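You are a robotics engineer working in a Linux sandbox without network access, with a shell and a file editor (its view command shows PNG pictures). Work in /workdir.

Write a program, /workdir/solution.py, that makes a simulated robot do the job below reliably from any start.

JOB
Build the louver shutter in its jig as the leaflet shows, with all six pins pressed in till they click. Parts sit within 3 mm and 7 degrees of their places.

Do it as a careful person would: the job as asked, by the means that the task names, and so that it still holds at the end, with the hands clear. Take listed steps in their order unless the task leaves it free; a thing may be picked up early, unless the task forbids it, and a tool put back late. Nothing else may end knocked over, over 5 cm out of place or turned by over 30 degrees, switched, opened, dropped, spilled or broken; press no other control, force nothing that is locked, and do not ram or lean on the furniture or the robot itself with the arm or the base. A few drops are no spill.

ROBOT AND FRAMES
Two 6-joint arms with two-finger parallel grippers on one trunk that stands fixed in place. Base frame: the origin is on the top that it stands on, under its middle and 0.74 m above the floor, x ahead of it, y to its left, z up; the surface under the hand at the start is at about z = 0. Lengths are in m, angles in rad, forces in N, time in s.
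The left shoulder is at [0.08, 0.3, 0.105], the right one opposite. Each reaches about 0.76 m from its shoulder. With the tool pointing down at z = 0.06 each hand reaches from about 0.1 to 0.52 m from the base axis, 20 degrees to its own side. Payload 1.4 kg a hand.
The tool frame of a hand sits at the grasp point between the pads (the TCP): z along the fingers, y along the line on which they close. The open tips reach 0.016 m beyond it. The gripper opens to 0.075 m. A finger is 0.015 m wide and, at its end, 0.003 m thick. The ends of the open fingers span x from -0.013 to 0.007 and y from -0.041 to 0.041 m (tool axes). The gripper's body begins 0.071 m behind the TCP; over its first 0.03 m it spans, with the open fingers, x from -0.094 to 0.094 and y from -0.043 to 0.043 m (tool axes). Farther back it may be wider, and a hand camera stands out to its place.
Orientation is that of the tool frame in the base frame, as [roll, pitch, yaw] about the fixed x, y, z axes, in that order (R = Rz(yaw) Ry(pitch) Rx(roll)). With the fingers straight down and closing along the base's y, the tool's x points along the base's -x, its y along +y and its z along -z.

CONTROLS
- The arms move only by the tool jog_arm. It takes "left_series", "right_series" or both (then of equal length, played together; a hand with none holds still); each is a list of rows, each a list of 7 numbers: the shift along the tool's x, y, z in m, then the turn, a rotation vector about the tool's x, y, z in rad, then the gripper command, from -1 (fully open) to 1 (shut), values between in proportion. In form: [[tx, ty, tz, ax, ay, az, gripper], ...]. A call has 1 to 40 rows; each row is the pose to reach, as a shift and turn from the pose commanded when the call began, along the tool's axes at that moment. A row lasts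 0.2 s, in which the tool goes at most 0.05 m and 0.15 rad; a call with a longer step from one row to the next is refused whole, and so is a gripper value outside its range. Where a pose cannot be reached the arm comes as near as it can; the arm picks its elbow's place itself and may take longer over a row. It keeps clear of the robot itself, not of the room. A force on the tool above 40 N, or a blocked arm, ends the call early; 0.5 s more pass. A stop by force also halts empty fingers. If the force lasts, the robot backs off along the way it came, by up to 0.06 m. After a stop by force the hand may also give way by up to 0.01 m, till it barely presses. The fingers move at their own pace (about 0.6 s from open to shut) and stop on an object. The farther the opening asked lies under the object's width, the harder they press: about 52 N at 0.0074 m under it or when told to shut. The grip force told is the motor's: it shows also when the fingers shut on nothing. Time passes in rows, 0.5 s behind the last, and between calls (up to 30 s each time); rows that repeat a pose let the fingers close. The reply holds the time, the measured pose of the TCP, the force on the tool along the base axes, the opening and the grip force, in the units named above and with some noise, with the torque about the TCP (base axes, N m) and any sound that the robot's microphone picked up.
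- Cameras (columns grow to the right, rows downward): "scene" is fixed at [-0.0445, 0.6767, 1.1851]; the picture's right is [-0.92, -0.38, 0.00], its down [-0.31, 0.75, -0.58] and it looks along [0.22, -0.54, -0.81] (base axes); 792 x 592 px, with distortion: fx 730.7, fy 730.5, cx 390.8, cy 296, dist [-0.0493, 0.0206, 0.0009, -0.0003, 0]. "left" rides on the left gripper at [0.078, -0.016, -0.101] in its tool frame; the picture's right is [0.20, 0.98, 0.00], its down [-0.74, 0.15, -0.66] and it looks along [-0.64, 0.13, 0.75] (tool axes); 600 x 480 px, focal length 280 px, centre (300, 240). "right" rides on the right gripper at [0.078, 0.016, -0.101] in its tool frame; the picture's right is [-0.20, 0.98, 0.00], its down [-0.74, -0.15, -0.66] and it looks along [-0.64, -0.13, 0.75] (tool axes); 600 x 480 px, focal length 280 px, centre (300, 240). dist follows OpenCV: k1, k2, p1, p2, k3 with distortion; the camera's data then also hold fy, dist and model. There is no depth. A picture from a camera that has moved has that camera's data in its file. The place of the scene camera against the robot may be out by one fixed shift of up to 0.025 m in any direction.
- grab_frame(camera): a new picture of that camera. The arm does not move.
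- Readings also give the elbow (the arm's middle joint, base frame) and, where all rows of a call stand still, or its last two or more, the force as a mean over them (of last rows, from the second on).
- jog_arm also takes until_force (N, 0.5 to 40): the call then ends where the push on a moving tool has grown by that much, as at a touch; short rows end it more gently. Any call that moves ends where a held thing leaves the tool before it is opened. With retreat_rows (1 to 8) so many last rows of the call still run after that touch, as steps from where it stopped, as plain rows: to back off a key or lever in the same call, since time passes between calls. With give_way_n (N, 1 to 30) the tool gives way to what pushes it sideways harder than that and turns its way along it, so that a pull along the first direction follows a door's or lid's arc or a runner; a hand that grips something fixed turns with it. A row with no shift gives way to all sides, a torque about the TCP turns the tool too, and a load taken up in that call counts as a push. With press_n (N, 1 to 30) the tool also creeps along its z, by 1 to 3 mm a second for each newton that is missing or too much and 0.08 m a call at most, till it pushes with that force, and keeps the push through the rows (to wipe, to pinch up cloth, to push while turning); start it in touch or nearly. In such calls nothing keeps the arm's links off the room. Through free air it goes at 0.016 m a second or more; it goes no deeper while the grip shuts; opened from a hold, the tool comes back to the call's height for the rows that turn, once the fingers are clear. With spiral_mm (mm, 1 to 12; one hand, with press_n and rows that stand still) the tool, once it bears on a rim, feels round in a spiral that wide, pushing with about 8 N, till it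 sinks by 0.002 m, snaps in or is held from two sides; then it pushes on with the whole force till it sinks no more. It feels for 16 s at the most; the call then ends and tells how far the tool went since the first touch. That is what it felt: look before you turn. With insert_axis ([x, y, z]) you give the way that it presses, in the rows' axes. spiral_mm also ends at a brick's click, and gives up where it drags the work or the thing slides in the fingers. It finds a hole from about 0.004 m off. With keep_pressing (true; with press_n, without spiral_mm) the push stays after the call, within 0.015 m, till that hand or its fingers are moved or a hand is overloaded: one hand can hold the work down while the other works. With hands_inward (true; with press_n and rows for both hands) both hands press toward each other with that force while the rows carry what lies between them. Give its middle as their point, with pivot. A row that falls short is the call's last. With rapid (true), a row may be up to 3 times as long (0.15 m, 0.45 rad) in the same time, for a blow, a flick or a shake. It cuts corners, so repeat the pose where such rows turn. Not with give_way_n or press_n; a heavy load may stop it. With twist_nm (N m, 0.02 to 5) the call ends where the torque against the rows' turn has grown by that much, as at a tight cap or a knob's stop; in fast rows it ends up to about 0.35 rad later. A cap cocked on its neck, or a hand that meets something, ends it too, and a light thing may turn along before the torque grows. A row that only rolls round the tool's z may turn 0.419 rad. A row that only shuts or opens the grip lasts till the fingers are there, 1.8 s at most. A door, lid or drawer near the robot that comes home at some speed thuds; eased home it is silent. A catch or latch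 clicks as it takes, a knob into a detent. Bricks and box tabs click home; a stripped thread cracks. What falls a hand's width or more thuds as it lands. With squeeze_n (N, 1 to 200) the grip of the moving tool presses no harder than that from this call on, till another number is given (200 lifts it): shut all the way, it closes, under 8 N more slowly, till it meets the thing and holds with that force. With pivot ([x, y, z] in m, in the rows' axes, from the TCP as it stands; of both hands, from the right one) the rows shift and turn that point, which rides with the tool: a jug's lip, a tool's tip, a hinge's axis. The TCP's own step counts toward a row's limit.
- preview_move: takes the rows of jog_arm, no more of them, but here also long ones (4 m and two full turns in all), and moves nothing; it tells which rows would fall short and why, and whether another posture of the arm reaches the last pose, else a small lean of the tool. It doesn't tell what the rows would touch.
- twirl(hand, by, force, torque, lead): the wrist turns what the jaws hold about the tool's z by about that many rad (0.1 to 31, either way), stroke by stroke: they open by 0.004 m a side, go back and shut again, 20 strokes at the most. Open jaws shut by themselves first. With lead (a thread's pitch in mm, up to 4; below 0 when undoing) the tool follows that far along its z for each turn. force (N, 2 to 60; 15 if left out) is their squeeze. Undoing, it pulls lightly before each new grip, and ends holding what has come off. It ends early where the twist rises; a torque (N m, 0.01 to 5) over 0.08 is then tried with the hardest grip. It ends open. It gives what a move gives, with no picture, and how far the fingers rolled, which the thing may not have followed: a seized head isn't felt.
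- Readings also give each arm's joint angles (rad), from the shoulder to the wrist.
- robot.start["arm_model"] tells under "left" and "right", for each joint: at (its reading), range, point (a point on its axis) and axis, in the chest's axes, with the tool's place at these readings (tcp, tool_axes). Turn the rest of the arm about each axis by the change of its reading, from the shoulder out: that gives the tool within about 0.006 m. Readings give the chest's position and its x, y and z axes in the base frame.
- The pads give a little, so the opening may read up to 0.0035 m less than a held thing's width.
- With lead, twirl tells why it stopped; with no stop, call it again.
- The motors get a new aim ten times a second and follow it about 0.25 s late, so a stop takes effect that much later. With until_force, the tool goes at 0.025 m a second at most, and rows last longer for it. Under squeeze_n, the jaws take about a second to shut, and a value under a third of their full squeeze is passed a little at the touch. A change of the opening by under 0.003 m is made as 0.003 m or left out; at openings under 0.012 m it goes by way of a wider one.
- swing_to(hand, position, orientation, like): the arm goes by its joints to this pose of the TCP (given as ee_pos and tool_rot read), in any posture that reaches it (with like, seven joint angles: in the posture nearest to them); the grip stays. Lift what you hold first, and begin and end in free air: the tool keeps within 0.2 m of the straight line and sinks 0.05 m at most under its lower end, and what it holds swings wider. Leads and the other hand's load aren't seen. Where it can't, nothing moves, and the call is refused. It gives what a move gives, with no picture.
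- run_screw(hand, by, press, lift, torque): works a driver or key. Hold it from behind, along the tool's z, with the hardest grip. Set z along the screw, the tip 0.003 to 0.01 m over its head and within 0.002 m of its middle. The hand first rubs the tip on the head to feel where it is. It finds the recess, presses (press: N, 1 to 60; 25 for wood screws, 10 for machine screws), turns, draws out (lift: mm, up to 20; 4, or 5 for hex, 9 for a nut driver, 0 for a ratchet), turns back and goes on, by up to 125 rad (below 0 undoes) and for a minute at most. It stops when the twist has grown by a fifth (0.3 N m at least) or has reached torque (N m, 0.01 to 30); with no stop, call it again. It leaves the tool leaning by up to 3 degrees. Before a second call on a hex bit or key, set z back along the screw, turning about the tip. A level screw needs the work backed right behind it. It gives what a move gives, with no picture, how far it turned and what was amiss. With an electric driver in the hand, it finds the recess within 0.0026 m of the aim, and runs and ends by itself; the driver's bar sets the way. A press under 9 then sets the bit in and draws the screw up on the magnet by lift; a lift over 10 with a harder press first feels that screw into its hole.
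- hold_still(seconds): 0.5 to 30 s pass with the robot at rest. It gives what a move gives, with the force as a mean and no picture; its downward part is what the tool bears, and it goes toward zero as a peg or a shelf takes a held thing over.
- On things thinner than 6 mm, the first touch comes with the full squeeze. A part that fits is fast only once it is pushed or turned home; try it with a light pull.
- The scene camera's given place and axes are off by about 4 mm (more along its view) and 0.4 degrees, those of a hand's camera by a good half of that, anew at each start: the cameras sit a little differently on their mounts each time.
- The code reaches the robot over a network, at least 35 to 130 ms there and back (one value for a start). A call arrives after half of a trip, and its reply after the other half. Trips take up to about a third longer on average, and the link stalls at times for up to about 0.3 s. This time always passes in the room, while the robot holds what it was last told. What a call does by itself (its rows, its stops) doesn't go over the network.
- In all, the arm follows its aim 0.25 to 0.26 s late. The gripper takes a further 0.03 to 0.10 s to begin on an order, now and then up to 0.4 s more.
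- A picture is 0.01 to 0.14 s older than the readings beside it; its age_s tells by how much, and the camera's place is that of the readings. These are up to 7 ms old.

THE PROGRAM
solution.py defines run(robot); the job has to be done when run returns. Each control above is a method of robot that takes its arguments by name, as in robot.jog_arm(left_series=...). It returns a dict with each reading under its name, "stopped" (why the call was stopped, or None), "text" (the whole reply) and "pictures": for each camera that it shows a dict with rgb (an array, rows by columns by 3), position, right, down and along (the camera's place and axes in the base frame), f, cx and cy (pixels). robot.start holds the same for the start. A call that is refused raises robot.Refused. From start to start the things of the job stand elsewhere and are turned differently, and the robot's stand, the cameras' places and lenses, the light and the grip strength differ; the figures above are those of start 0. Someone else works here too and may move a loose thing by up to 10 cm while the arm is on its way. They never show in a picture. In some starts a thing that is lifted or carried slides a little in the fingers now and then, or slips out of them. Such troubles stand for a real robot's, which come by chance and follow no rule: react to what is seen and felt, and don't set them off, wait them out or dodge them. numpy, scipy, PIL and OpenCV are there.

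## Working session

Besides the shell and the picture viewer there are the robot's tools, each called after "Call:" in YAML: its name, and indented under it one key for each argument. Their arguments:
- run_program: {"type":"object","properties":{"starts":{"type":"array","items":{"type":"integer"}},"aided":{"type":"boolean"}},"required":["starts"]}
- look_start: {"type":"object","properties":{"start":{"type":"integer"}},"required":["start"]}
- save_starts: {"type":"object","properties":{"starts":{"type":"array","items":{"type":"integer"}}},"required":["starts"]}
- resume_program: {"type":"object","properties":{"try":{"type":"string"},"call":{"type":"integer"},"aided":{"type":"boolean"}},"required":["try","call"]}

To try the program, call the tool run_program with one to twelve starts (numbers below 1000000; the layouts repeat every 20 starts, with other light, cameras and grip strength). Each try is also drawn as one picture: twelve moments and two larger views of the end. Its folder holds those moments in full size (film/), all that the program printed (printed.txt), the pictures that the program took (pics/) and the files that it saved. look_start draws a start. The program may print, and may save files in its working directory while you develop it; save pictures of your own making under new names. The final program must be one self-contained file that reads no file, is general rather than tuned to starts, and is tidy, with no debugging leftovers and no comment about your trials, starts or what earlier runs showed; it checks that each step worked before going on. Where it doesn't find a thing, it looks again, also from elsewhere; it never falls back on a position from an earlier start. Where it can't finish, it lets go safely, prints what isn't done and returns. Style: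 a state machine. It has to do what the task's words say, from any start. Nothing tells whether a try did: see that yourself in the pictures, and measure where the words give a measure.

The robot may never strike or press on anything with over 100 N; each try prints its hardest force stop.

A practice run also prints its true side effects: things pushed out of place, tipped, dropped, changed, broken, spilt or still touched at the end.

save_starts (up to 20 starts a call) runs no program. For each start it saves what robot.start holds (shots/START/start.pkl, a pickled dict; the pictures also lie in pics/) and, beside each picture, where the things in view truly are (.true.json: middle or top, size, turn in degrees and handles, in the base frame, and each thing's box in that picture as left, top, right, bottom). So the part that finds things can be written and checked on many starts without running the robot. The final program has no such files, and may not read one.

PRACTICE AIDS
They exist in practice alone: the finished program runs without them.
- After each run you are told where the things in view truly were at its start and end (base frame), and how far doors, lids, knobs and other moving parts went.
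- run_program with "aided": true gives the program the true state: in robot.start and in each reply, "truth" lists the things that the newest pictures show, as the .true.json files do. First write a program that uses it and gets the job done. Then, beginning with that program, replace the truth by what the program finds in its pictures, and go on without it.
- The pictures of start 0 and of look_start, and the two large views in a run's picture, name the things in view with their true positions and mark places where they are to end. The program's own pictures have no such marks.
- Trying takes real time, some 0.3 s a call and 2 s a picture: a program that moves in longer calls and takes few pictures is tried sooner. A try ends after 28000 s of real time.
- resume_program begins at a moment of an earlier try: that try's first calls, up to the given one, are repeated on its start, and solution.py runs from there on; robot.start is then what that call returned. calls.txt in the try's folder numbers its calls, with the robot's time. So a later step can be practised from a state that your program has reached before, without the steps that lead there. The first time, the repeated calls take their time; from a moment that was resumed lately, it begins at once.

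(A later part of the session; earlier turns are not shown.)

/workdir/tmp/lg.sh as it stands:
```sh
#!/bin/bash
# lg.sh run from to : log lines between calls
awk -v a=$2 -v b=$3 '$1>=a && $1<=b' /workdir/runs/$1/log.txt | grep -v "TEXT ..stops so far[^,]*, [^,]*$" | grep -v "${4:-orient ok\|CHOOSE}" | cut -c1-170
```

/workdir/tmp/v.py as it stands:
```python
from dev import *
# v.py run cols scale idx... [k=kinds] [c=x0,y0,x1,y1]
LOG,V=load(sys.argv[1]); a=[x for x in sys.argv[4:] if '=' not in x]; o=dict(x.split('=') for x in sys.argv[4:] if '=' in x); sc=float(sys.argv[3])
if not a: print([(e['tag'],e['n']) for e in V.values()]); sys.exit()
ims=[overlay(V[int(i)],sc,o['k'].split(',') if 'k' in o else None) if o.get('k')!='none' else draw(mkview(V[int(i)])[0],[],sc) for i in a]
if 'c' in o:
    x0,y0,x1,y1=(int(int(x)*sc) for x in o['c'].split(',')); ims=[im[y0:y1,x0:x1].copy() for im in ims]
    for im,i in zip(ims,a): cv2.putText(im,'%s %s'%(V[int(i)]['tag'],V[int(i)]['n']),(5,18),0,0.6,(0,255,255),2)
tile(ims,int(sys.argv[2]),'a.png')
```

```bash
cd /workdir/tmp; ./lg.sh 028_start54 255 300 xxxx; echo; ./lg.sh 028_start60 275 315 xxxx; sed -n 266,280p ../runs/028_start54/calls.txt | cut -c1-200
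```

```text
255    r check<slat<fit<fit orient ok 255 0.90 [0.4 0.1 -0.3 -0.0 -0.1 -0.1]
255       slat held ok 39 1.00 22 / 38 0.97 22 [-0.1 0.1 0.3 0.1 -0.1 -0.0]
256    r push<slat<fit<fit miss [0.9 0.2 0.2 0.1 -0.0 -0.2] F [-1.1 -0.6 -1.0] 0.0038
258 CHECK t=704 cpu=37 slat 8 
260    r check orient ok 291 0.88 [0.1 -0.5 -0.5 -0.1 0.1 -0.1]
260       slat at [-0.6 -80.5 28.0] ok 60 0.98 59 / 60 0.98 59 [-0.0 0.8 0.6 1.9 0.0 -0.1]
260 JUDGE t=706 cpu=38 slat 8 
260   OFF slat 8 [0.0 1.0 -0.2 1.9 -0.0 -0.1] [1.6 -0.0]
260 CHOOSE t=706 cpu=38 slat 8 
260 FETCH t=706 cpu=38 slat 9 
260   plan right sides 0.00 [0.0 -370.0 27.5] [0.00 0.00 -1.00]
262    r sight<confirm<pick_up<fetch< orient ok 293 0.86 [0.5 -1.2 -0.1 -0.1 -0.1 -0.2]
262       slat at [-0.7 -369.5 27.7] ok 97 0.90 72 / 98 0.91 76 [-0.7 0.5 0.2 -0.2 -0.1 -0.1]
263    r pick_up<fetch miss [-0.5 0.7 -0.2 0.0 0.2 -0.3] F [-3.0 -0.1 -1.1] 0.0219
266    r pick_up<fetch orient ok 314 0.85 [0.2 -1.1 0.1 -0.1 -0.1 -0.2]
266       slat held ok 46 1.00 34 / 46 1.00 35 [-0.4 0.1 -0.1 -0.1 -0.3 -0.1]
266 ROUTE t=720 cpu=39 slat 9 
266 FIT t=720 cpu=39 slat 9 
268    r check<approach<slat<fit<fit< orient ok 269 0.86 [-0.1 0.1 -0.1 -0.0 0.0 0.0]
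268       slat held ok 33 0.73 23 / 37 0.80 24 [-0.1 0.1 0.1 0.1 -0.4 0.1]
269    r settle<approach<slat<fit<fit miss [-0.1 -0.5 0.2 0.0 0.1 0.1] F [-3.3 -0.6 -0.7] 0.0038
270    r check<approach<slat<fit<fit< orient ok 250 0.87 [-0.2 0.2 -0.1 -0.0 -0.0 0.1]
270       slat held ok 40 0.87 23 / 42 0.91 24 [0.1 0.1 0.2 0.2 -0.2 0.0]
271    r push<slat<fit<fit miss [5.0 1.9 1.3 0.2 -1.3 -0.3] F [4.2 -0.9 0.1] 0.0038
272    r push<slat<fit<fit miss [4.8 2.2 1.3 0.2 -1.2 -0.2] F [4.4 0.0 0.1] 0.0038
273    r check<slat<fit<fit orient ok 248 0.86 [0.6 -0.6 -0.1 0.1 -0.1 -0.1]
273       slat held ok 39 1.00 22 / 39 1.00 22 [-0.1 0.1 0.3 0.1 -0.1 -0.0]
274    TEXT ['stopped in row 8 (right hand): the held thing left the tool; the commanded pose is now the measured one']
276 RECOVER t=749 cpu=40 slat 9 a slat is not where it was
278 CHOOSE t=751 cpu=40 slat 9 
278 SEARCH t=751 cpu=40 slat 9 
280    r search orient ok 422 0.78 [0.9 0.3 -0.6 0.0 -0.1 -0.1]
282    r search orient ok 398 0.84 [-0.2 1.8 -0.2 0.2 -0.1 0.1]
282   FOUND slat [-22.8 -109.3 43.2] [-0 166 64] doubt 0.0
282 JUDGE t=759 cpu=46 slat 9 
282   OFF slat 9 [-22.5 9.1 13.2 -1.6 178.0 -4.0] [23.2 15.9]
282 RECOVER t=759 cpu=46 slat 9 the slat 9 is not in its seat
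284 CHOOSE t=764 cpu=46 slat 9 
284 FETCH t=764 cpu=46 slat 9 
284   plan right sides 0.00 [-22.8 -109.3 43.2] [0.03 0.67 -0.74]
286    r sight<confirm<pick_up<fetch< orient ok 472 0.79 [-0.4 0.7 0.1 0.1 -0.2 0.3]
286       slat at [-27.5 -116.8 43.5] ok 62 0.78 44 / 64 0.82 60 [-4.7 -7.5 0.4 1.2 2.3 0.6]
287    r pick_up<fetch miss [-0.3 -0.1 -0.4 -0.3 -0.4 0.0] F [1.3 0.8 -1.4] 0.0222
290 RECOVER t=778 cpu=47 slat 9 the fingers do not have the slat as planned
292 CHOOSE t=780 cpu=47 slat 9 
292 FETCH t=780 cpu=47 slat 9 
292   plan right sides 0.40 [-27.5 -116.8 43.5] [-0.00 0.69 -0.72]
294    r sight<confirm<pick_up<fetch< orient ok 334 0.74 [-0.8 0.6 -0.1 -0.0 -0.0 0.2]
294       slat at [-25.6 -118.2 44.4] ok 61 0.88 55 / 61 0.88 55 [1.9 -1.4 0.9 0.1 -1.0 -0.8]
295    r pick_up<fetch miss [-0.3 0.6 0.0 -0.1 -0.0 0.1] F [1.5 0.3 -0.1] 0.0221
298 RECOVER t=792 cpu=48 slat 9 the fingers do not have the slat as planned
300 CHOOSE t=794 cpu=48 slat 9 
300 FETCH t=794 cpu=49 slat 9 
300   plan right sides 0.00 [-25.6 -118.2 44.4] [0.02 0.69 -0.72]

275    r push<slat<fit<fit miss [3.8 1.7 0.6 0.4 -0.8 -0.5] F [3.8 -0.4 2.0] 0.0039
276    r check<slat<fit<fit orient ok 227 0.85 [1.0 0.2 -0.7 0.1 -0.4 0.1]
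276       slat held ok 46 1.00 22 / 46 0.96 17 [-0.9 0.0 0.4 0.3 -1.4 0.0]
277    r push<slat<fit<fit miss [-0.1 0.2 1.0 -0.1 0.1 0.1] F [1.3 -2.6 1.1] 0.0039
279 CHECK t=739 cpu=40 slat 9 
281    r check orient ok 235 0.88 [-0.2 -0.4 -0.4 -0.1 0.1 -0.1]
281       slat at [-0.4 -106.4 27.9] ok 55 1.00 55 / 54 0.98 53 [0.0 0.9 0.5 1.0 0.0 -0.1]
281 JUDGE t=741 cpu=41 slat 9 
281   OFF slat 9 [0.0 1.0 -0.3 1.0 -0.0 -0.1] [1.3 -0.2]
281 CHOOSE t=741 cpu=41 slat 9 
281 FETCH t=741 cpu=42 slat 10 
281   plan right sides 0.30 [0.0 -410.0 27.5] [0.00 0.00 -1.00]
283    r sight<confirm<pick_up<fetch< orient ok 278 0.86 [0.5 0.1 0.0 -0.1 -0.0 0.2]
283       slat at [-0.4 -409.5 27.6] ok 102 0.95 95 / 102 0.96 104 [-0.4 0.5 0.1 -0.4 -0.1 -0.1]
284    r pick_up<fetch miss [0.7 -0.1 0.5 -0.0 -0.4 -0.2] F [-0.7 0.0 0.6] 0.0218
287    r pick_up<fetch orient ok 284 0.88 [-0.1 0.5 -0.4 0.1 0.1 0.1]
287       slat held ok 48 1.00 37 / 48 1.00 37 [0.2 0.1 0.1 0.0 -0.3 -0.0]
287 ROUTE t=756 cpu=43 slat 10 
287 FIT t=756 cpu=43 slat 10 
288    TEXT ['stopped in row 9 (right hand): the held thing left the tool; the commanded pose is now the measured one']
289 RECOVER t=760 cpu=43 slat 10 a slat is not where it was
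291 CHOOSE t=762 cpu=43 slat 10 
291 SEARCH t=762 cpu=43 slat 10 
293    r search orient ok 425 0.86 [0.9 0.1 -0.1 -0.1 -0.2 0.1]
295    r search orient ok 324 0.85 [-0.0 -1.4 -1.0 -0.2 0.0 -0.1]
295   FOUND slat [18.2 -301.8 27.6] [2 -132 -121] doubt 0.0
295 JUDGE t=772 cpu=49 slat 10 
295   OFF slat 10 [18.4 -120.1 120.4 0.9 -167.7 -61.4] [132.1 127.2]
295 RECOVER t=772 cpu=49 slat 10 the slat 10 is not in its seat
297 CHOOSE t=776 cpu=49 slat 10 
297 FETCH t=776 cpu=50 slat 10 
297   plan right top 1.00 [18.2 -301.8 27.6] [0.00 -0.08 -1.00]
299    r sight<confirm<pick_up<fetch< orient ok 331 0.85 [-0.0 -0.3 -0.1 -0.0 0.0 -0.1]
299       slat at [17.9 -301.5 25.8] ok 99 1.00 132 / 136 0.96 148 [-0.3 0.3 -1.8 -5.1 -1.3 0.2]
300    r settle<pick_up<fetch miss [0.9 0.7 -0.3 0.3 -0.0 -0.0] F [-0.7 -0.2 0.3] 0.0426
301    r settle<pick_up<fetch miss [0.2 1.4 -0.5 0.1 0.1 -0.1] F [-1.1 -0.3 -2.0] 0.0426
302    r settle<pick_up<fetch miss [-0.0 0.6 -0.4 0.1 -0.0 -0.2] F [-1.4 -0.6 -0.9] 0.0426
303    r sight<confirm<pick_up<fetch< orient ok 285 0.84 [0.1 0.7 -0.0 0.0 0.0 0.1]
303       slat at [17.8 -301.9 26.0] ok 82 0.88 73 / 87 0.96 101 [-0.1 -0.4 0.1 8.2 -0.2 0.5]
304    r pick_up<fetch miss [0.7 0.2 0.7 -0.1 -0.2 -0.1] F [0.1 -0.2 0.9] 0.0426
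307    r pick_up<fetch orient ok 338 0.86 [-0.6 -0.3 -0.1 -0.0 0.1 -0.1]
307       slat held ok 45 0.96 19 / 45 0.96 19 [-0.5 -0.1 -0.5 0.0 0.8 0.1]
307 ROUTE t=800 cpu=51 slat 10 
307 HAND_OVER t=800 cpu=53 slat 10 
307   plan sides 0.88 [13.9 -34.1 99.1] [-0.31 -0.75 -0.58]
309    r hand_over<hand_over orient ok 397 0.92 [0.1 -0.0 -0.1 0.0 0.1 -0.1]
309       slat held ok 43 0.91 27 / 43 0.91 28 [0.2 -0.1 -0.4 0.0 -0.0 -0.2]
311    l hand_over<hand_over orient ok 336 0.93 [0.4 0.7 0.1 0.1 0.1 0.1]
311       slat at [13.9 -38.4 98.8] ok 45 0.78 22 / 36 1.00 28 [0.1 -1.0 0.3 1.1 0.2 0.5]
312    l settle<hand_over<hand_over<r miss [-1.2 0.6 -0.4 -0.1 0.2 -0.1] F [1.1 -0.1 -0.4] 0.0218
313    l settle<hand_over<hand_over<r miss [-1.2 0.3 -0.0 -0.2 0.0 -0.2] F [0.8 -0.1 -0.3] 0.0218
314    l settle<hand_over<hand_over<r miss [0.8 0.8 0.7 -0.2 -0.0 0.0] F [-2.2 1.8 -0.8] 0.0218
315    l settle<hand_over<hand_over<r miss [0.4 0.5 0.3 -0.2 -0.0 0.0] F [-1.5 1.1 -0.3] 0.0218
266 720.0 s grab_frame
267 723.8 s jog_arm
268 724.0 s grab_frame
269 728.4 s jog_arm
270 728.6 s grab_frame
271 735.8 s jog_arm
272 741.6 s jog_arm
273 741.9 s grab_frame
274 744.1 s jog_arm
275 745.5 s hold_still
276 749.1 s jog_arm
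277 750.2 s jog_arm
278 751.2 s jog_arm
279 755.1 s jog_arm
280 755.3 s grab_frame
```

```bash
cd /workdir/tmp; export OMP_NUM_THREADS=1; rm -f a.png; python v.py 028_start54 2 1.3 280 282 286 294 k=slat
```

```text
(no output)
```

View /workdir/tmp/a.png

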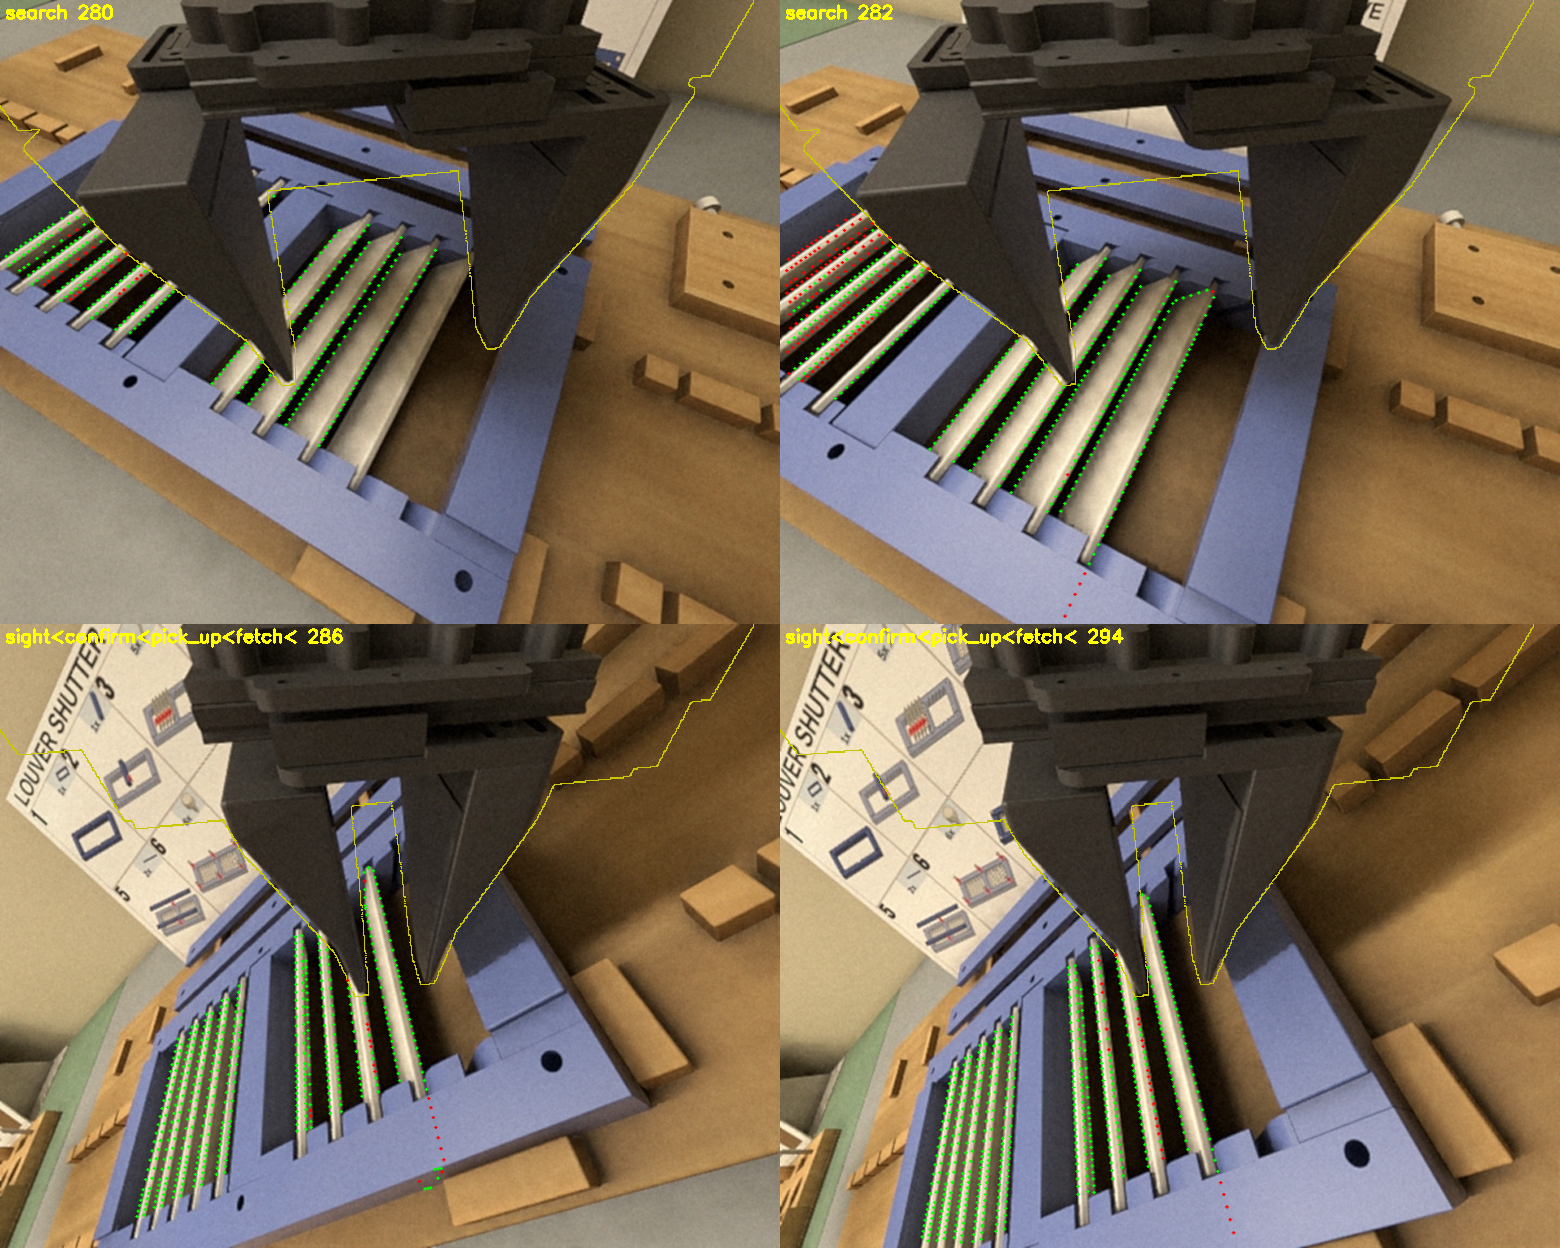

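```bash
cd /workdir; sed -n 1,345p src/c_vision.py
```

```text
# ---------------------------------------------------------------- pictures

class View:
    """A picture with the pose of its camera and the mask of what the own hand hides."""

    def __init__(self, picture, camera, hidden=None):
        self.rgb = picture["rgb"].astype(np.float32)
        self.focal, self.centre = picture["f"], np.array([picture["cx"], picture["cy"]])
        self.size = np.array(self.rgb.shape[1::-1])
        self.camera, self.oriented = camera, False
        self.hidden = np.zeros(self.rgb.shape[:2], bool) if hidden is None else hidden

    @property
    def eye(self):
        return self.camera[:3, 3]

    def project(self, points):
        q = (np.asarray(points) - self.eye) @ self.camera[:3, :3]
        return q[..., :2] / np.maximum(q[..., 2:], 1e-3) * self.focal + self.centre

    def rays(self, pixels):
        q = (np.asarray(pixels) - self.centre) / self.focal
        return unit(np.concatenate([q, np.ones_like(q[..., :1])], -1) @ self.camera[:3, :3].T)

    def on_level(self, pixels, height):
        rays = self.rays(pixels)
        return self.eye + rays * (height - self.eye[2]) / np.minimum(rays[..., 2:], -1e-3)

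    def shows(self, pixels, border=4):
        inside = np.all((pixels >= border) & (pixels < self.size - 1 - border), axis=-1)
        cells = np.clip(pixels + 0.5, 0, self.size - 1).astype(int)
        return inside & ~self.hidden[cells[..., 1], cells[..., 0]]

    def sample(self, image, pixels):
        grid = np.asarray(pixels, np.float32)
        return cv2.remap(image, grid[..., 0], grid[..., 1], cv2.INTER_LINEAR, borderMode=cv2.BORDER_REPLICATE)

    def motion_of(self, points, normals, pivot):
        """Pixels that points travel along picture normals for a shift, and a turn about pivot."""
        q = (points - self.eye) @ self.camera[:3, :3]
        slope = np.c_[normals, -np.sum(normals * q[:, :2], 1) / q[:, 2]] * self.focal / q[:, 2:]
        slope = slope @ self.camera[:3, :3].T
        return np.c_[slope, np.cross(points - pivot, slope)]


def crossing(low, high, rate):
    a, b = low[:, None] * rate, high[:, None] * rate
    return np.minimum(a, b).max(0), np.maximum(a, b).min(0)


def cast(eye, rays, bodies):
    """Range and material of what each ray meets first; the table is behind everything."""
    reach = np.where(rays[:, 2] < -1e-3, -eye[2] / np.minimum(rays[:, 2], -1e-3), 9.0)
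    material = np.full(len(rays), GREY)
    for body in bodies:
        origin = (eye - body.pose[:3, 3]) @ body.pose[:3, :3]
        local = rays @ body.pose[:3, :3]
        rate = (1 / np.where(np.abs(local) < 1e-9, 1e-9, local)).T
        boxes = body.shape.boxes - origin
        enter, leave = crossing(boxes.min((0, 1)), boxes.max((0, 1)), rate)
        near = np.flatnonzero((enter < leave) & (leave > 0) & (enter < reach))
        rate = rate[:, near]
        for low, high in boxes if len(near) else ():
            enter, leave = crossing(low, high, rate)
            hit = (enter < leave) & (enter > 0) & (enter < reach[near])
            reach[near[hit]], material[near[hit]] = enter[hit], body.shape.material
    return reach, material


class Outline:
    """Edge points that a view should show: where, which way is across, and what changes there.

    bluer and brighter tell the sign of the change along the normal (0: not known); where either
    is set, any change will do. The few points on a plank's ends and holes are worth more than the rest."""

    def __init__(self, view, points, directions, inward):
        self.points, self.pixels = points, view.project(points)
        along = unit(view.project(points + 1e-4 * directions) - self.pixels)
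        self.normals = np.c_[-along[:, 1], along[:, 0]]
        side = np.sum((view.project(points + 1e-4 * inward) - self.pixels) * self.normals, 1)
        self.normals[side > 0] *= -1
        self.bluer, self.brighter = np.zeros(len(points)), -np.ones(len(points))
        self.either, self.worth = np.zeros(len(points), bool), np.ones(len(points))

    def keep(self, chosen):
        for name, value in vars(self).items():
            setattr(self, name, value[chosen])
        return self


def outline_of(view, bodies, scene):
    """The edges of the bodies that the scene and the hand leave in sight."""
    rows = np.concatenate([np.concatenate([apply(b.pose, b.shape.edges[:, :1]), b.shape.edges[:, 1:4] @ b.pose[:3, :3].T,
                                           b.shape.edges[:, 4:]], 1) for b in bodies])
    own, rounding = np.repeat([(b.shape.material, b.shape.rounding) for b in bodies], [len(b.shape.edges) for b in bodies], 0).T
    points, directions, first, second, extras = rows.transpose(1, 0, 2)
    sight = unit(view.eye - points)
    facing = np.c_[np.sum(first * sight, 1), np.sum(second * sight, 1)]
    pixels = view.project(points)
    spacing = np.linalg.norm(view.project(points + extras[:, 2:] * directions) - pixels, axis=1)
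    stride = np.ceil(np.where(extras[:, 2] < 2 * MM, 1.5, 4) / np.maximum(spacing, 0.1))
    chosen = np.flatnonzero((facing.max(1) > np.where(own == CREAM, 0.03, 0.1)) & view.shows(pixels) & (extras[:, 1] % stride == 0) & (spacing > 0.7))
    points, directions, first, second, extras, facing, own = (
        a[chosen] for a in (points, directions, first, second, extras, facing, own))
    crease = facing.min(1) > (0.045 if bodies[0].shape is STRIP else 0)         # a thin side seen edge-on doesn't show
    swap = np.where(crease, second[:, 2] > first[:, 2], facing[:, 1] > facing[:, 0]) & (extras[:, 0] == 0)
    face, other = np.where(swap[:, None], second, first), np.where(swap[:, None], first, second)
    across = unit(np.cross(directions, sight[chosen]))
    bulge = np.where(crease[:, None], unit(first + second), across * np.sign(np.sum(across * (first + second), 1, keepdims=True)))
    points = points + (rounding[chosen] * (extras[:, 0] == 0))[:, None] * (bulge - first - second)
    line = Outline(view, points, directions, -other)
    probes = np.concatenate([line.pixels + step * line.normals for step in (0, -2, 2)])
    reach, material = (a.reshape(3, -1) for a in cast(view.eye, view.rays(probes), scene))
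    distance = np.linalg.norm(points - view.eye, axis=1)
    clear = reach[0] > distance - 2.5 * MM
    runs = np.abs(directions @ bodies[0].pose[:3, :3]).argmax(1)                # along its length, its width or its height
    if not bodies[0].fixed:
        line.worth[runs > 0] = 3 if bodies[0].shape is SLAT else 1.5
        line.worth[extras[:, 0] > 0] = 2.5
    if bodies[0].aloft and bodies[0].shape is SLAT:         # where the shading changes on its bevels depends on the light
        clear, line.worth = (clear | (material[0] == own)) & (~crease | (runs == 1)), np.array([0.4, 3, 1])[runs]
    clear &= ((material[1] == own) | (reach[1] > distance + 3 * MM)) & ((reach[2] > distance - 10 * MM) | (material[2] == own))
    line.bluer = np.where(crease | (extras[:, 0] > 0), 0, np.sign(material[2] - own))
    lit = face[:, 2] - np.where(crease, other[:, 2], 0) > 0.3
    pale = (own == CREAM) & (material[2] == GREY)
    line.bluer[pale] = 0
    line.brighter = np.where((line.bluer == 0) | (own == CREAM), -1.0, 0.0)
    if bodies[0].aloft:
        line.either = (~crease | (runs > 0)) & ((material[2] == own) | (material[2] == GREY) | (reach[2] > 0.35) | crease)
        lit &= face[:, 2] > 0.85
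    covered = (extras[:, 0] > 0) & (material[2] == CREAM) & (own != CREAM)
    covered |= clearance(points + 2 * MM * (face - other), [body for body in scene if body.kind == "strip"]) < 0
    return line.keep(clear & ~covered & ((line.bluer != 0) | lit | (pale & ~crease) | line.either))


def silhouette_of(view, body, scene):
    """The outer contour of a turned part, as far as it is in sight."""
    hulls = [apply(body.pose, hull) for hull in body.shape.hulls]
    flat = [view.project(hull).astype(np.float32) for hull in hulls]
    orders = [cv2.convexHull(pixels, returnPoints=False)[:, 0] for pixels in flat]
    rows = []
    for k, (hull, pixels, order) in enumerate(zip(hulls, flat, orders)):
        loop, other = np.r_[order, order[0]], flat[1 - k][orders[1 - k]]
        run = np.r_[0, np.cumsum(np.linalg.norm(np.diff(pixels[loop], axis=0), axis=1))]
        stops = np.linspace(0, run[-1], int(np.clip(run[-1] / 2, 12, 60)), endpoint=False)
        here, ahead, behind = (np.transpose([np.interp(stops + step, run, c, period=run[-1]) for c in hull[loop].T]) for step in (0, 1, -1))
        outside = [cv2.pointPolygonTest(other, tuple(pixel), True) < -1 for pixel in view.project(here)]
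        rows.append(np.stack([here, unit(ahead - behind), unit(hull.mean(0) - here)], 1)[outside])
    line = Outline(view, *np.concatenate(rows).transpose(1, 0, 2))
    probes = np.concatenate([line.pixels, line.pixels + 2 * line.normals])
    reach, material = (a.reshape(2, -1) for a in cast(view.eye, view.rays(probes), scene))
    line.bluer = np.sign(material[1] - CREAM)
    line.either[:] = body.aloft
    return line.keep(view.shows(line.pixels) & (reach[0] > np.linalg.norm(line.points - view.eye, axis=1) - 3 * MM))


def edge_peaks(view, line, reach):
    """Strength and exact place of every fitting edge within reach across each outline point."""
    steps = np.arange(-reach - 2, reach + 3)
    across = line.pixels[:, None] + steps[:, None] * line.normals[:, None]
    along = np.c_[line.normals[:, 1], -line.normals[:, 0]][:, None]
    colour = sum(view.sample(view.rgb, across + s * along) for s in (-1.2, 0, 1.2)) / 3
    change = colour[:, 2:] - colour[:, :-2]
    size = np.linalg.norm(change, axis=2)
    tone = np.log(colour + 8)
    tone = tone[:, 2:] - tone[:, :-2]
    blue, bright = tone[..., 2] - tone[..., 0], tone.mean(2)
    fits = np.maximum(1.5 * blue * line.bluer[:, None], bright * line.brighter[:, None])
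    fits[line.either] = np.maximum(1.5 * np.abs(blue), np.abs(bright))[line.either] - 0.01
    before, here, after = size[:, :-2], size[:, 1:-1], size[:, 2:]
    fits = np.maximum(fits[:, 1:-1] - 0.025, 0)
    strength = fits / (fits + 0.08) * (here >= before) * (here > after) * view.shows(across[:, 2:-2], 1)
    return strength, steps[2:-2] + 0.5 * (before - after) / np.minimum(before - 2 * here + after, -1e-6)


def best_guess(strength, worth, motion, covariance, random):
    """The motion within the covariance that brings most outline points onto edges."""
    reach = strength.shape[1] // 2
    some = random.permutation(len(strength))[:350]
    root = np.linalg.cholesky(covariance + 1e-14 * np.eye(6))
    slopes = motion[some] @ root
    width = np.sqrt(np.mean(np.sum(slopes ** 2, 1)))
    best, scale = np.zeros((1, 6)), 1.3
    while True:
        blur = max(0.3 * width * scale, 0.9)
        table = maximum_filter1d(strength[some], 1 + 2 * int(blur / 2), axis=1)
        table = np.minimum(gaussian_filter1d(table, blur, axis=1) * 2.5 * blur / (1 + 2 * int(blur / 2)), 1)
        table = np.pad(table, ((0, 0), (1, 1)))
        trials = np.concatenate([best, best[random.integers(len(best), size=2500)] + scale * random.normal(size=(2500, 6))])
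        cells = np.clip(np.rint(trials @ slopes.T) + reach + 1, 0, 2 * reach + 2).astype(int)
        score = table[np.arange(len(some)), cells] @ worth[some] / worth[some].sum() - 0.004 * np.sum(trials ** 2, 1)
        best = trials[np.argsort(-score)[:25]]
        if width * scale < 1.5:
            return root @ best[0]
        scale *= 0.55


def settle_on(strength, offsets, motion, covariance, bias, delta):
    """Robust least squares from a guess; gives the motion, its information and the points' weights."""
    prior = np.linalg.inv(covariance)
    rows = np.arange(len(strength))
    for width in (2.0, 1.5, 1.0, 0.8, 0.8):
        liking = strength * np.exp(-0.5 * ((offsets - (motion @ delta)[:, None]) / (1.5 * width)) ** 2)
        chosen = liking.argmax(1)
        found = offsets[rows, chosen]
        weight = strength[rows, chosen] / (1 + ((found - motion @ delta) / width) ** 2) ** 2
        information = motion.T @ (motion * weight[:, None])
        delta = np.linalg.solve(information + prior, motion.T @ (weight * found) - prior @ bias)
    return delta, information, weight


class Match:
    """Result of laying an outline on a picture."""

    def __init__(self, motion=None, information=None, weight=np.zeros(0), line=None):
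        self.motion = np.eye(4) if motion is None else motion
        self.information = np.zeros((6, 6)) if information is None else information
        self.weight, self.line = weight, line
        self.count = int(np.sum(weight > 0.15))
        self.share = self.count / max(len(weight), 1)
        self.merit = -np.inf if line is None else line.worth @ (np.minimum(weight / 0.25, 2) - 1)


def align(view, trace, covariance, pivot):
    """The rigid motion that brings an outline onto the picture; trace(motion) draws the outline."""
    random = np.random.default_rng(0)
    total, match = np.zeros(6), Match()
    for stage in range(3):
        line = trace(about(pivot, total))
        if len(line.points) < 6:
            return Match()
        motion = view.motion_of(line.points, line.normals, pivot + total[:3])
        width = np.percentile(np.sqrt(np.sum(motion @ covariance * motion, 1)), 85)
        searching = stage == 0 or stage == 1 and width > 8
        reach = int(np.clip(3 * width / (1 + 3 * stage), 5, 70)) if searching else 4
        strength, offsets = edge_peaks(view, line, reach)
        delta = best_guess(strength, line.worth, motion, covariance / (1 + 15 * stage), random) if searching else np.zeros(6)
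        delta, information, weight = settle_on(strength, offsets, motion, covariance, total, delta)
        total = np.r_[total[:3] + delta[:3], turn_of(turn(delta[3:]) @ turn(total[3:]))]
        match = Match(about(pivot, total), information, weight, line)
    return match


def moved(bodies, motion):
    copies = [copy(body) for body in bodies]
    for body in copies:
        body.pose = motion @ body.pose
    return copies


def locate_camera(view, landmarks, others, carried, covariance):
    """Corrects the view's camera by the landmarks; what is carried rides with the camera."""
    start, eye = view.camera, view.eye.copy()

    def trace(motion):
        view.camera = inverse(motion) @ start
        line = outline_of(view, landmarks, landmarks + others + moved(carried, inverse(motion)))
        line.points = apply(motion, line.points)
        view.camera = start
        return line

    match = align(view, trace, covariance, eye)
    view.camera = inverse(match.motion) @ start
    return match


def locate_body(view, body, others, covariance, pivot=None):
    """Finds a body near its believed pose; the match's motion takes it to where it is."""
    def search(start, covariance):
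        def trace(motion):
            shown = moved([body], motion @ start)
            return silhouette_of(view, shown[0], others) if body.shape.hulls else outline_of(view, shown, shown + others)

        match = align(view, trace, covariance, apply(start, body.pose[:3, 3] if pivot is None else pivot))
        match.motion = match.motion @ start
        return match

    length = np.r_[body.pose[:3, 0], 0, 0, 0]
    doubt = np.sqrt(length @ covariance @ length)
    if body.shape.hulls or doubt < 3 * MM:
        return search(np.eye(4), covariance)
    # Long edges look alike all along, so places along a plank's length are tried one by one.
    lead = covariance @ length / doubt
    covariance = covariance - np.outer(lead, lead) + np.outer(length, length) * (2.5 * MM) ** 2
    steps = np.linspace(-2.2, 2.2, 1 + 2 * int(np.ceil(2.2 * doubt / 0.006)))
    matches = [search(pose(step * doubt * length[:3]), covariance) for step in steps]
    return matches[np.argmax([match.merit - step ** 2 for match, step in zip(matches, steps)])]


def locate_mount(picture, nominal, opening):
    """Pose of a hand's camera in the tool frame, from the outline of the open fingers."""
    view = View(picture, nominal)
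    rows = []
    for side in SIDES:
        corners = FINGER_OUTLINE * (1, side, 1) + side * opening / MM / 2 * Y
        core = np.array([0, side * (opening / MM / 2 + 3), -20])
        for a, b in zip(corners, corners[1:]):
            count = max(int(np.linalg.norm(b - a) / 2), 2)
            rows += [(p * MM, unit(b - a), unit(core - p)) for p in np.linspace(a, b, count + 2)[1:-1]]
    points, directions, inward = np.array(rows).transpose(1, 0, 2)

    def trace(motion):
        line = Outline(view, apply(motion, points), directions, inward)
        line.brighter[:] = 1
        return line

    match = align(view, trace, spread(2.5, 0.2), view.eye)
    return inverse(match.motion) @ nominal, match


def blueness(rgb):
    return np.log((rgb[..., 2] + 8) / (rgb[..., 0] + 8))


def jig_guesses(view, bodies, count=4):
    """The likeliest poses of the jig in the view's frame, by the pattern of its colours from above."""
    cell, half, level = 8 * MM, 100, 25 * MM
    grid = (np.indices((2 * half, 2 * half)).reshape(2, -1).T - half) * cell
    material = cast(30 * Z, unit(np.c_[grid, np.full(len(grid), -30.0)]), bodies)[1]
    plan = np.array([-0.8, -0.1, 0, 0.7], np.float32)[material].reshape(2 * half, -1)
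    plan = cv2.GaussianBlur(plan, None, 1.2)
    pixels = np.array(list(product(range(8, view.size[0], 14), range(8, view.size[1], 14))), float)
    ground = view.on_level(pixels, level)[:, :2]
    near = view.shows(pixels) & (np.linalg.norm(ground - view.eye[:2], axis=1) < 0.3)
    seen = blueness(view.sample(cv2.blur(view.rgb, (5, 5)), pixels[None, near])[0])
    seen, ground = unit(seen - seen.mean()), ground[near]
    origins = np.array(list(product(np.arange(0.18, 0.4, 0.01), np.arange(-0.25, 0.25, 0.01))))
    guesses = []
    for yaw in np.arange(-24, 25, 4) * DEG:
        cells = np.rint((ground - origins[:, None]) @ turn(yaw * Z)[:2, :2] / cell).astype(int) + half
        expected = plan[tuple(np.clip(cells, 0, 2 * half - 1).transpose(2, 0, 1))]
        scores = unit(expected - expected.mean(1, keepdims=True)) @ seen
        guesses += [(scores[k], pose((*origins[k], 0), turn(yaw * Z))) for k in np.argsort(-scores)[:40]]
    distinct = []
    for _, guess in sorted(guesses, key=lambda g: -g[0]):
        if all(np.linalg.norm(gap(guess, other) * (1, 1, 1, 0.2, 0.2, 0.2)) > 0.025 for other in distinct):
            distinct.append(guess)
    return distinct[:count]


def support(places, bodies):
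    """Height of the top surface at each of the places."""
    rays = unit(np.c_[places, np.full(len(places), -30.0)])
```

```bash
cd /workdir; ls -la dev tmp/*.py tmp/*.sh | awk '{print $5,$9}' | tr '\n' ';'; echo; grep -l "resume.py" tmp/*.py tmp/*.sh; cat tmp/rb.py; cat src/b_model.py
```

```text
2610 tmp/an.py;1091 tmp/c1.py;1400 tmp/c2.py;28395 tmp/c_keep.py;432 tmp/d1.py;812 tmp/d2.py;661 tmp/d3.py;651 tmp/d4.py;548 tmp/d5.py;2484 tmp/dev.py;2186 tmp/e1.py;480 tmp/e2.py;162 tmp/ed.py;991 tmp/fake.py;2874 tmp/fake2.py;3880 tmp/g1.py;1178 tmp/g2.py;1766 tmp/g3.py;800 tmp/h1.py;762 tmp/h2.py;556 tmp/h3.py;1431 tmp/h4.py;3337 tmp/h5.py;3054 tmp/hb.py;1060 tmp/hs.py;540 tmp/j1.py;671 tmp/j2.py;1272 tmp/j3.py;1767 tmp/j4.py;2105 tmp/j5.py;1206 tmp/j6.py;3480 tmp/jig0.py;1216 tmp/k1.py;979 tmp/k2.py;793 tmp/k3.py;736 tmp/k4.py;1300 tmp/k5.py;1848 tmp/kin.py;215 tmp/lg.sh;613 tmp/m.py;1311 tmp/mkbench.py;454 tmp/mkmodes.py;661 tmp/mkres.py;1252 tmp/mont.py;850 tmp/mr.py;2971 tmp/newclose.py;814 tmp/p1.py;874 tmp/p2.py;937 tmp/p3.py;1560 tmp/p4.py;1378 tmp/p5.py;788 tmp/p6.py;2120 tmp/pb1.py;2016 tmp/pb2.py;860 tmp/pz.py;2033 tmp/q1.py;215 tmp/q2.py;550 tmp/q3.py;1075 tmp/r1.py;540 tmp/r2.py;1483 tmp/r3.py;611 tmp/r4.py;981 tmp/r5.py;716 tmp/r6.py;1260 tmp/rb.py;333 tmp/s1.py;830 tmp/s2.py;748 tmp/s3.py;589 tmp/s4.py;1238 tmp/sb.py;742 tmp/st.py;302 tmp/t1.py;1774 tmp/t10.py;2006 tmp/t2.py;236 tmp/t3.py;769 tmp/t4.py;1170 tmp/t5.py;1739 tmp/t6.py;2242 tmp/t7.py;971 tmp/t8.py;860 tmp/t9.py;1510 tmp/u1.py;691 tmp/u2.py;694 tmp/v.py;453 tmp/w1.py;741 tmp/w2.py;614 tmp/w3.py;2007 tmp/w4.py;848 tmp/w5.py;609 tmp/w6.py;677 tmp/z.py;1045 tmp/z1.py;1181 tmp/z2.py;525 tmp/zz.py; ; ; ;4096 .;4096 ..;1966 explore1.py;1258 explore2.py;1547 explore3.py;1229 modes.py;6925 rec.py;21029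 resume.py;522 t_drop.py;2373 t_hand.py;1218 t_modes.py;77 t_pins.py;730 t_press.py;1295 t_prev.py;2067 t_rail.py;1754 t_settle.py;2844 t_slat.py;73 t_slats.py;3561 t_strip.py;1594 t_swing.py;
tmp/mkres.py
# held rail benchmark
from dev import *
import dev,sys
if len(sys.argv)>1 and sys.argv[1]=='old':
    exec(compile(open('src_ctx10/c_vision.py').read(),'old','exec'),vars(dev))
class A: pass
class G: spot='sides'
rows=[]
for d in sorted(glob.glob('/workdir/runs/02[367]_*')):
    run=d.split('/')[-1]
    try: V=load(run)[1]
    except Exception: continue
    g=[e for n,e in V.items() if n<60 and 0.025<e['opening']<0.029][:3]
    if len(g)<3: continue
    e=g[0]; prev=V[max(n for n in V if n<e['n'])]
    T=inverse(e['tool'])@next(p for k,p,_ in e['scene'] if k=='rail'); T0=T; out=[]; play=0.5
    for e in g[1:]:
        v,S=mkview(e); st=next(b for b in S if b.kind=='rail'); st.aloft=True
        a=A(); a.tool=e['tool']; a.held=st; a.hand=Body('hand',hand_shape(27),e['tool']); a.scene=S+[a.hand]; a.play=play; a.hold=lambda b,h:None; a.grip=G
        st.pose=e['tool']@T; ok=dev.check_held(a,v); T=inverse(e['tool'])@st.pose
        ends=np.outer((76,-76),X)*MM; p0,p1=apply(T0,ends),apply(T,ends); o=np.argsort(-p0[:,0]); dd=(p1-p0)[o]/MM
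        out.append(np.r_[dd[0],dd[1,1:]])
    rows.append(out); print(run[:3],run[9:],np.round(out[0],1),np.round(out[1],1), np.round(apply(T0,ends)[o].ravel()/MM,1))
R=np.array(rows); print(R.mean(0),R.std(0))


# ---------------------------------------------------------------- the kit
# The world frame is the jig's: its origin lies on the table under the middle of the shutter,
# x points away from the robot and y to its left.

BOARD_TOP, FRAME_TOP, BLOCK_TOP = 12.0, 40.7, 27.7                  # mm
STRIP_TOP = FRAME_TOP + 7
BLOCK_MIDDLE = (161.8, -320.0)
LIPS = [first - 24.49 * k for first in (128.54, -41.92) for k in range(5)]      # left bay, right bay
FRAME_PLAY = spread((0.7, 0.7, 0.001), (0.001, 0.001, 0.2))


def jig_shape():
    shape = Shape(WOOD).add_box((-117.5, 240.8), (-449, 449), (0, BOARD_TOP), top_only=True)
    x, y = BLOCK_MIDDLE

    def add_block(across, along, top):
        shape.add_box(across, along, (BOARD_TOP, top), top_only=True)

    add_block((x - 45, x + 45), (y - 75, y + 75), BLOCK_TOP)
    for s in SIDES:
        for k in (-1, 0, 1):
            shape.add_hole((x + 25 * s, y + 50 * k, BLOCK_TOP), 3.2)
        add_block((x - 25, x + 25), (320 + 45.1 * s, 320 + 54.9 * s), 21.5)
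        add_block((126.8, 232), (115 * s, 125 * s), 23.4)
        for t in SIDES:
            add_block((47.1 * t, 62.9 * t), (230 * s, 430 * s), 24.3)
            add_block((101.4 * t, 114.9 * t), (110 * s, 160 * s), 25.4)
            add_block((55 * t, 94.7 * t), (186.3 * s, 200.9 * s), 25.4)
    return shape


def frame_shape():
    shape = Shape(BLUE)
    inner, back, outer, bay, end, pocket = 67.9, 76.9, 100.1, 155.1, 184.9, 14.26
    low, top, end_top = BOARD_TOP, FRAME_TOP, 44.4
    for s in SIDES:
        shape.add_box((s * inner, s * outer), (-end, end), (low, top), edges=False)
        shape.add_box((-inner, inner), (s * bay, s * end), (low, end_top), edges=False)
        shape.add_edge((s * outer, -end, top), (s * outer, end, top), Z, s * X)
        shape.add_edge((s * outer, -end, low), (s * outer, end, low), -Z, s * X)
        shape.add_edge((s * inner, -bay, low), (s * inner, bay, low), -Z, -s * X)
        shape.add_edge((s * back, -pocket, top), (s * back, pocket, top), Z, -s * X, recess=True)
        for k in (-1, 0, 1):
            shape.add_hole((84 * s, 170 * k, top), 2.96)
        for t in SIDES:
            y = s * (end if t > 0 else bay)
            shape.add_edge((s * inner, t * end, top), (s * outer, t * end, top), Z, t * Y)
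            shape.add_edge((s * inner, t * pocket, top), (s * back, t * pocket, top), Z, -t * Y, recess=True)
            shape.add_edge((s * outer, t * end, low), (s * outer, t * end, top), s * X, t * Y)
            shape.add_edge((-inner, y, end_top), (inner, y, end_top), Z, s * t * Y)
            shape.add_edge((-inner, y, low), (inner, y, low), -Z, s * t * Y)
        for k, lip in enumerate(LIPS):
            shape.add_edge((s * inner, lip, top), (s * back, lip, top), Z, -Y, recess=True, step=2.5)
            shape.add_edge((s * back, lip, top), (s * back, lip - 7, top), Z, -s * X, recess=True)
            shape.add_edge((s * inner, lip + 1, top), (s * inner, lip + (10 if k % 5 else 25), top), Z, -s * X, step=2.5)
    return shape


def plank(material, length, width, height):
    return Shape(material, 1.5 if material == CREAM else 0.7).add_box((-length / 2, length / 2), (-width / 2, width / 2), (-height / 2, height / 2))


def strip_shape():
    shape = plank(BLUE, 370, 32, 7)
    for k in (-1, 0, 1):
        for face in (Z, -Z):
            shape.add_hole(170 * k * X + 3.5 * face, 3.5, face)
    return shape


def place(x, y, z, rotation=None):
    return pose(np.array([x, y, z]) * MM, rotation)


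# Every long part has its length along its own x; the fingers close along its y.
SLAT, RAIL, STRIP = plank(CREAM, 152, 5, 31), plank(BLUE, 152, 28, 26), strip_shape()
LEAFLET = Shape(CREAM).add_box((0, 60), (-215, 215), (0, 300), edges=False)
WALL = Shape(WOOD).add_box((-600, 600), (-700, -600), (0, 900), edges=False)
# A pin has its origin under its head and its z from the point to the head.
PIN = Shape(CREAM).add_turned((0, 7.5), (8, 7.5), (9.3, 6), (10.2, 3.5), (10.5, 0)).add_turned((-15.5, 1.1), (-11.8, 2.8), (0, 2.8))
LENGTHWISE = turn(90 * DEG * Z)
RAIL_SEAT = place(0, 0, 27.9)
SLAT_SEATS = [place(0, lip + 7.3, 27.4, turn(45 * DEG * X)) for lip in LIPS]
STRIP_SEATS = [place(84 * s, 0, FRAME_TOP + 3.5, LENGTHWISE) for s in SIDES]
PIN_SEATS = [place(84 * s, 170 * k, STRIP_TOP) for k in (-1, 1, 0) for s in (1, -1)]


# ---------------------------------------------------------------- the hand (tool frame, mm)

TIP = 15.5 * MM                             # how far the fingers reach beyond the tool point
TIP_CORNERS = np.array([(-5 * MM, 0, TIP), (7 * MM, 0, TIP)])
FULL_OPENING = 75 * MM
FINGER_FRONT = 7.0
FINGER_LEVELS = np.array([                  # z, x of the back edge, thickness
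    (15.5, -5, 2.8), (-2.2, -19.7, 5.8), (-12, -28.6, 7.5), (-35.6, -53, 17.3),
    (-45.6, -84, 21.5), (-50, -94, 23.3), (-71, -94, 27)])
FINGER_OUTLINE = np.array([                 # as the hand's camera sees it; y counts from the pad
    (7.11, 23.27, -50), (7.08, 7.51, -12.06), (7, 2.73, 15.04), (7, 0, 14.79),
    (-4.49, 0, 14.91), (-19.68, 0.27, -2.2), (-50.13, 2.44, -35.6)])
HAND_BOXES = (((-94, 20), (-45, 45), (-101, -71)), ((-80, 0), (-35, 35), (-200, -101)), ((20, 98), (-30, 30), (-124, -96)))
WRIST = np.array([(90 * np.cos(a), 90 * np.sin(a), -186) for a in np.arange(12) * np.pi / 6]) * MM     # with its motors
HAND_CORNERS = np.array([corner for box in HAND_BOXES for corner in product(*box)]) * MM


def finger_slice(z, side, opening, step=None):
    """Points round a finger at one level: its corners, or a point every step mm."""
    back, thickness = (np.interp(-z, -FINGER_LEVELS[:, 0], FINGER_LEVELS[:, k]) for k in (1, 2))
    count = 2 if step is None else int((FINGER_FRONT - back) / step) + 2
    return [(x, side * (opening / MM / 2 + y), z) for x in np.linspace(back, FINGER_FRONT, count) for y in (0, thickness)]


@lru_cache(maxsize=None)
def hand_points(opening_mm):
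    levels = (15.5, 12, 8, 4, 0, -5, -12, -20, -28, -35.6, -45.6, -50, -60)
    points = [p for side in SIDES for z in levels for p in finger_slice(z, side, opening_mm * MM, 4 + (15.5 - z) / 6)]
    points += [p for box in HAND_BOXES for p in product(*(np.linspace(*span, n) for span, n in zip(box, (5, 4, 2))))]
    return np.array(points) * MM


@lru_cache(maxsize=None)
def hand_shape(opening_mm):
    shape = Shape(GREY)
    levels = (15.5, 12, 8, 4, 0, -6, -13, -22, -35.6, -50, -71)
    for side, (high, low) in product(SIDES, zip(levels, levels[1:])):
        corners = np.array(finger_slice((2 * low + high) / 3, side, opening_mm * MM))
        shape.add_box(corners[[0, -1], 0], corners[[0, -1], 1], (low, high), edges=False)
    for box in HAND_BOXES:
        shape.add_box(*box, edges=False)
    return shape


def hand_mask(view, opening):
    """The pixels that the hand covers in a view given in its tool frame."""
    mask = np.zeros(view.rgb.shape[:2], np.uint8)
    hulls = [finger_slice(a, side, opening) + finger_slice(b, side, opening)
             for side in SIDES for a, b in zip(FINGER_LEVELS[:, 0], FINGER_LEVELS[1:, 0])]
    hulls += [list(product((-94, 20), (-47, 47), (-101, -68))), list(product((-94, 12), (-60, 60), (-110, -76))),
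              list(product((-94, 12), (0, 50), (-71, -62))), list(product((-94, 12), (-50, 0), (-71, -62)))]
    for hull in hulls:
        cv2.fillConvexPoly(mask, cv2.convexHull(np.rint(view.project(np.array(hull) * MM)).astype(np.int32)), 1)
    return cv2.dilate(mask, np.ones((5, 5))) > 0


def clearance(points, bodies, table=True):
    """Distance from each point to the nearest of the bodies or the table."""
    flat = points.reshape(-1, 3)
    nearest = flat[:, 2] + (0 if table else 1)
    for body in bodies if len(flat) else ():
        local = ((flat - body.pose[:3, 3]) @ body.pose[:3, :3]).T
        bounds = local.min(1), local.max(1)
        for low, high in body.shape.boxes:
            if np.max(np.maximum(low - bounds[1], bounds[0] - high)) < 0.04:
                outside = np.maximum(low[:, None] - local, local - high[:, None])
                distance = np.sqrt(np.sum(np.maximum(outside, 0) ** 2, 0)) + np.minimum(outside.max(0), 0)
                nearest = np.minimum(nearest, distance)
    return np.minimum(nearest, 0.04).reshape(points.shape[:-1])


def kit():
    """The work place with the frame in its jig, and the long parts where the jig has their holders."""
    return ([Body("jig", jig_shape(), fixed=True), Body("frame", frame_shape(), fixed=True),
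             Body("leaflet", LEAFLET, place(238, 0, 0, turn(30 * DEG * Y))), Body("wall", WALL),
             Body("rail", RAIL, place(162, 320, 34.8, LENGTHWISE))]
            + [Body("slat", SLAT, place(0, s * (250 + 40 * k), 27.5)) for s in (1, -1) for k in range(5)]
            + [Body("strip", STRIP, place(x, 0, 27.4, LENGTHWISE)) for x in (147, 211)])
```

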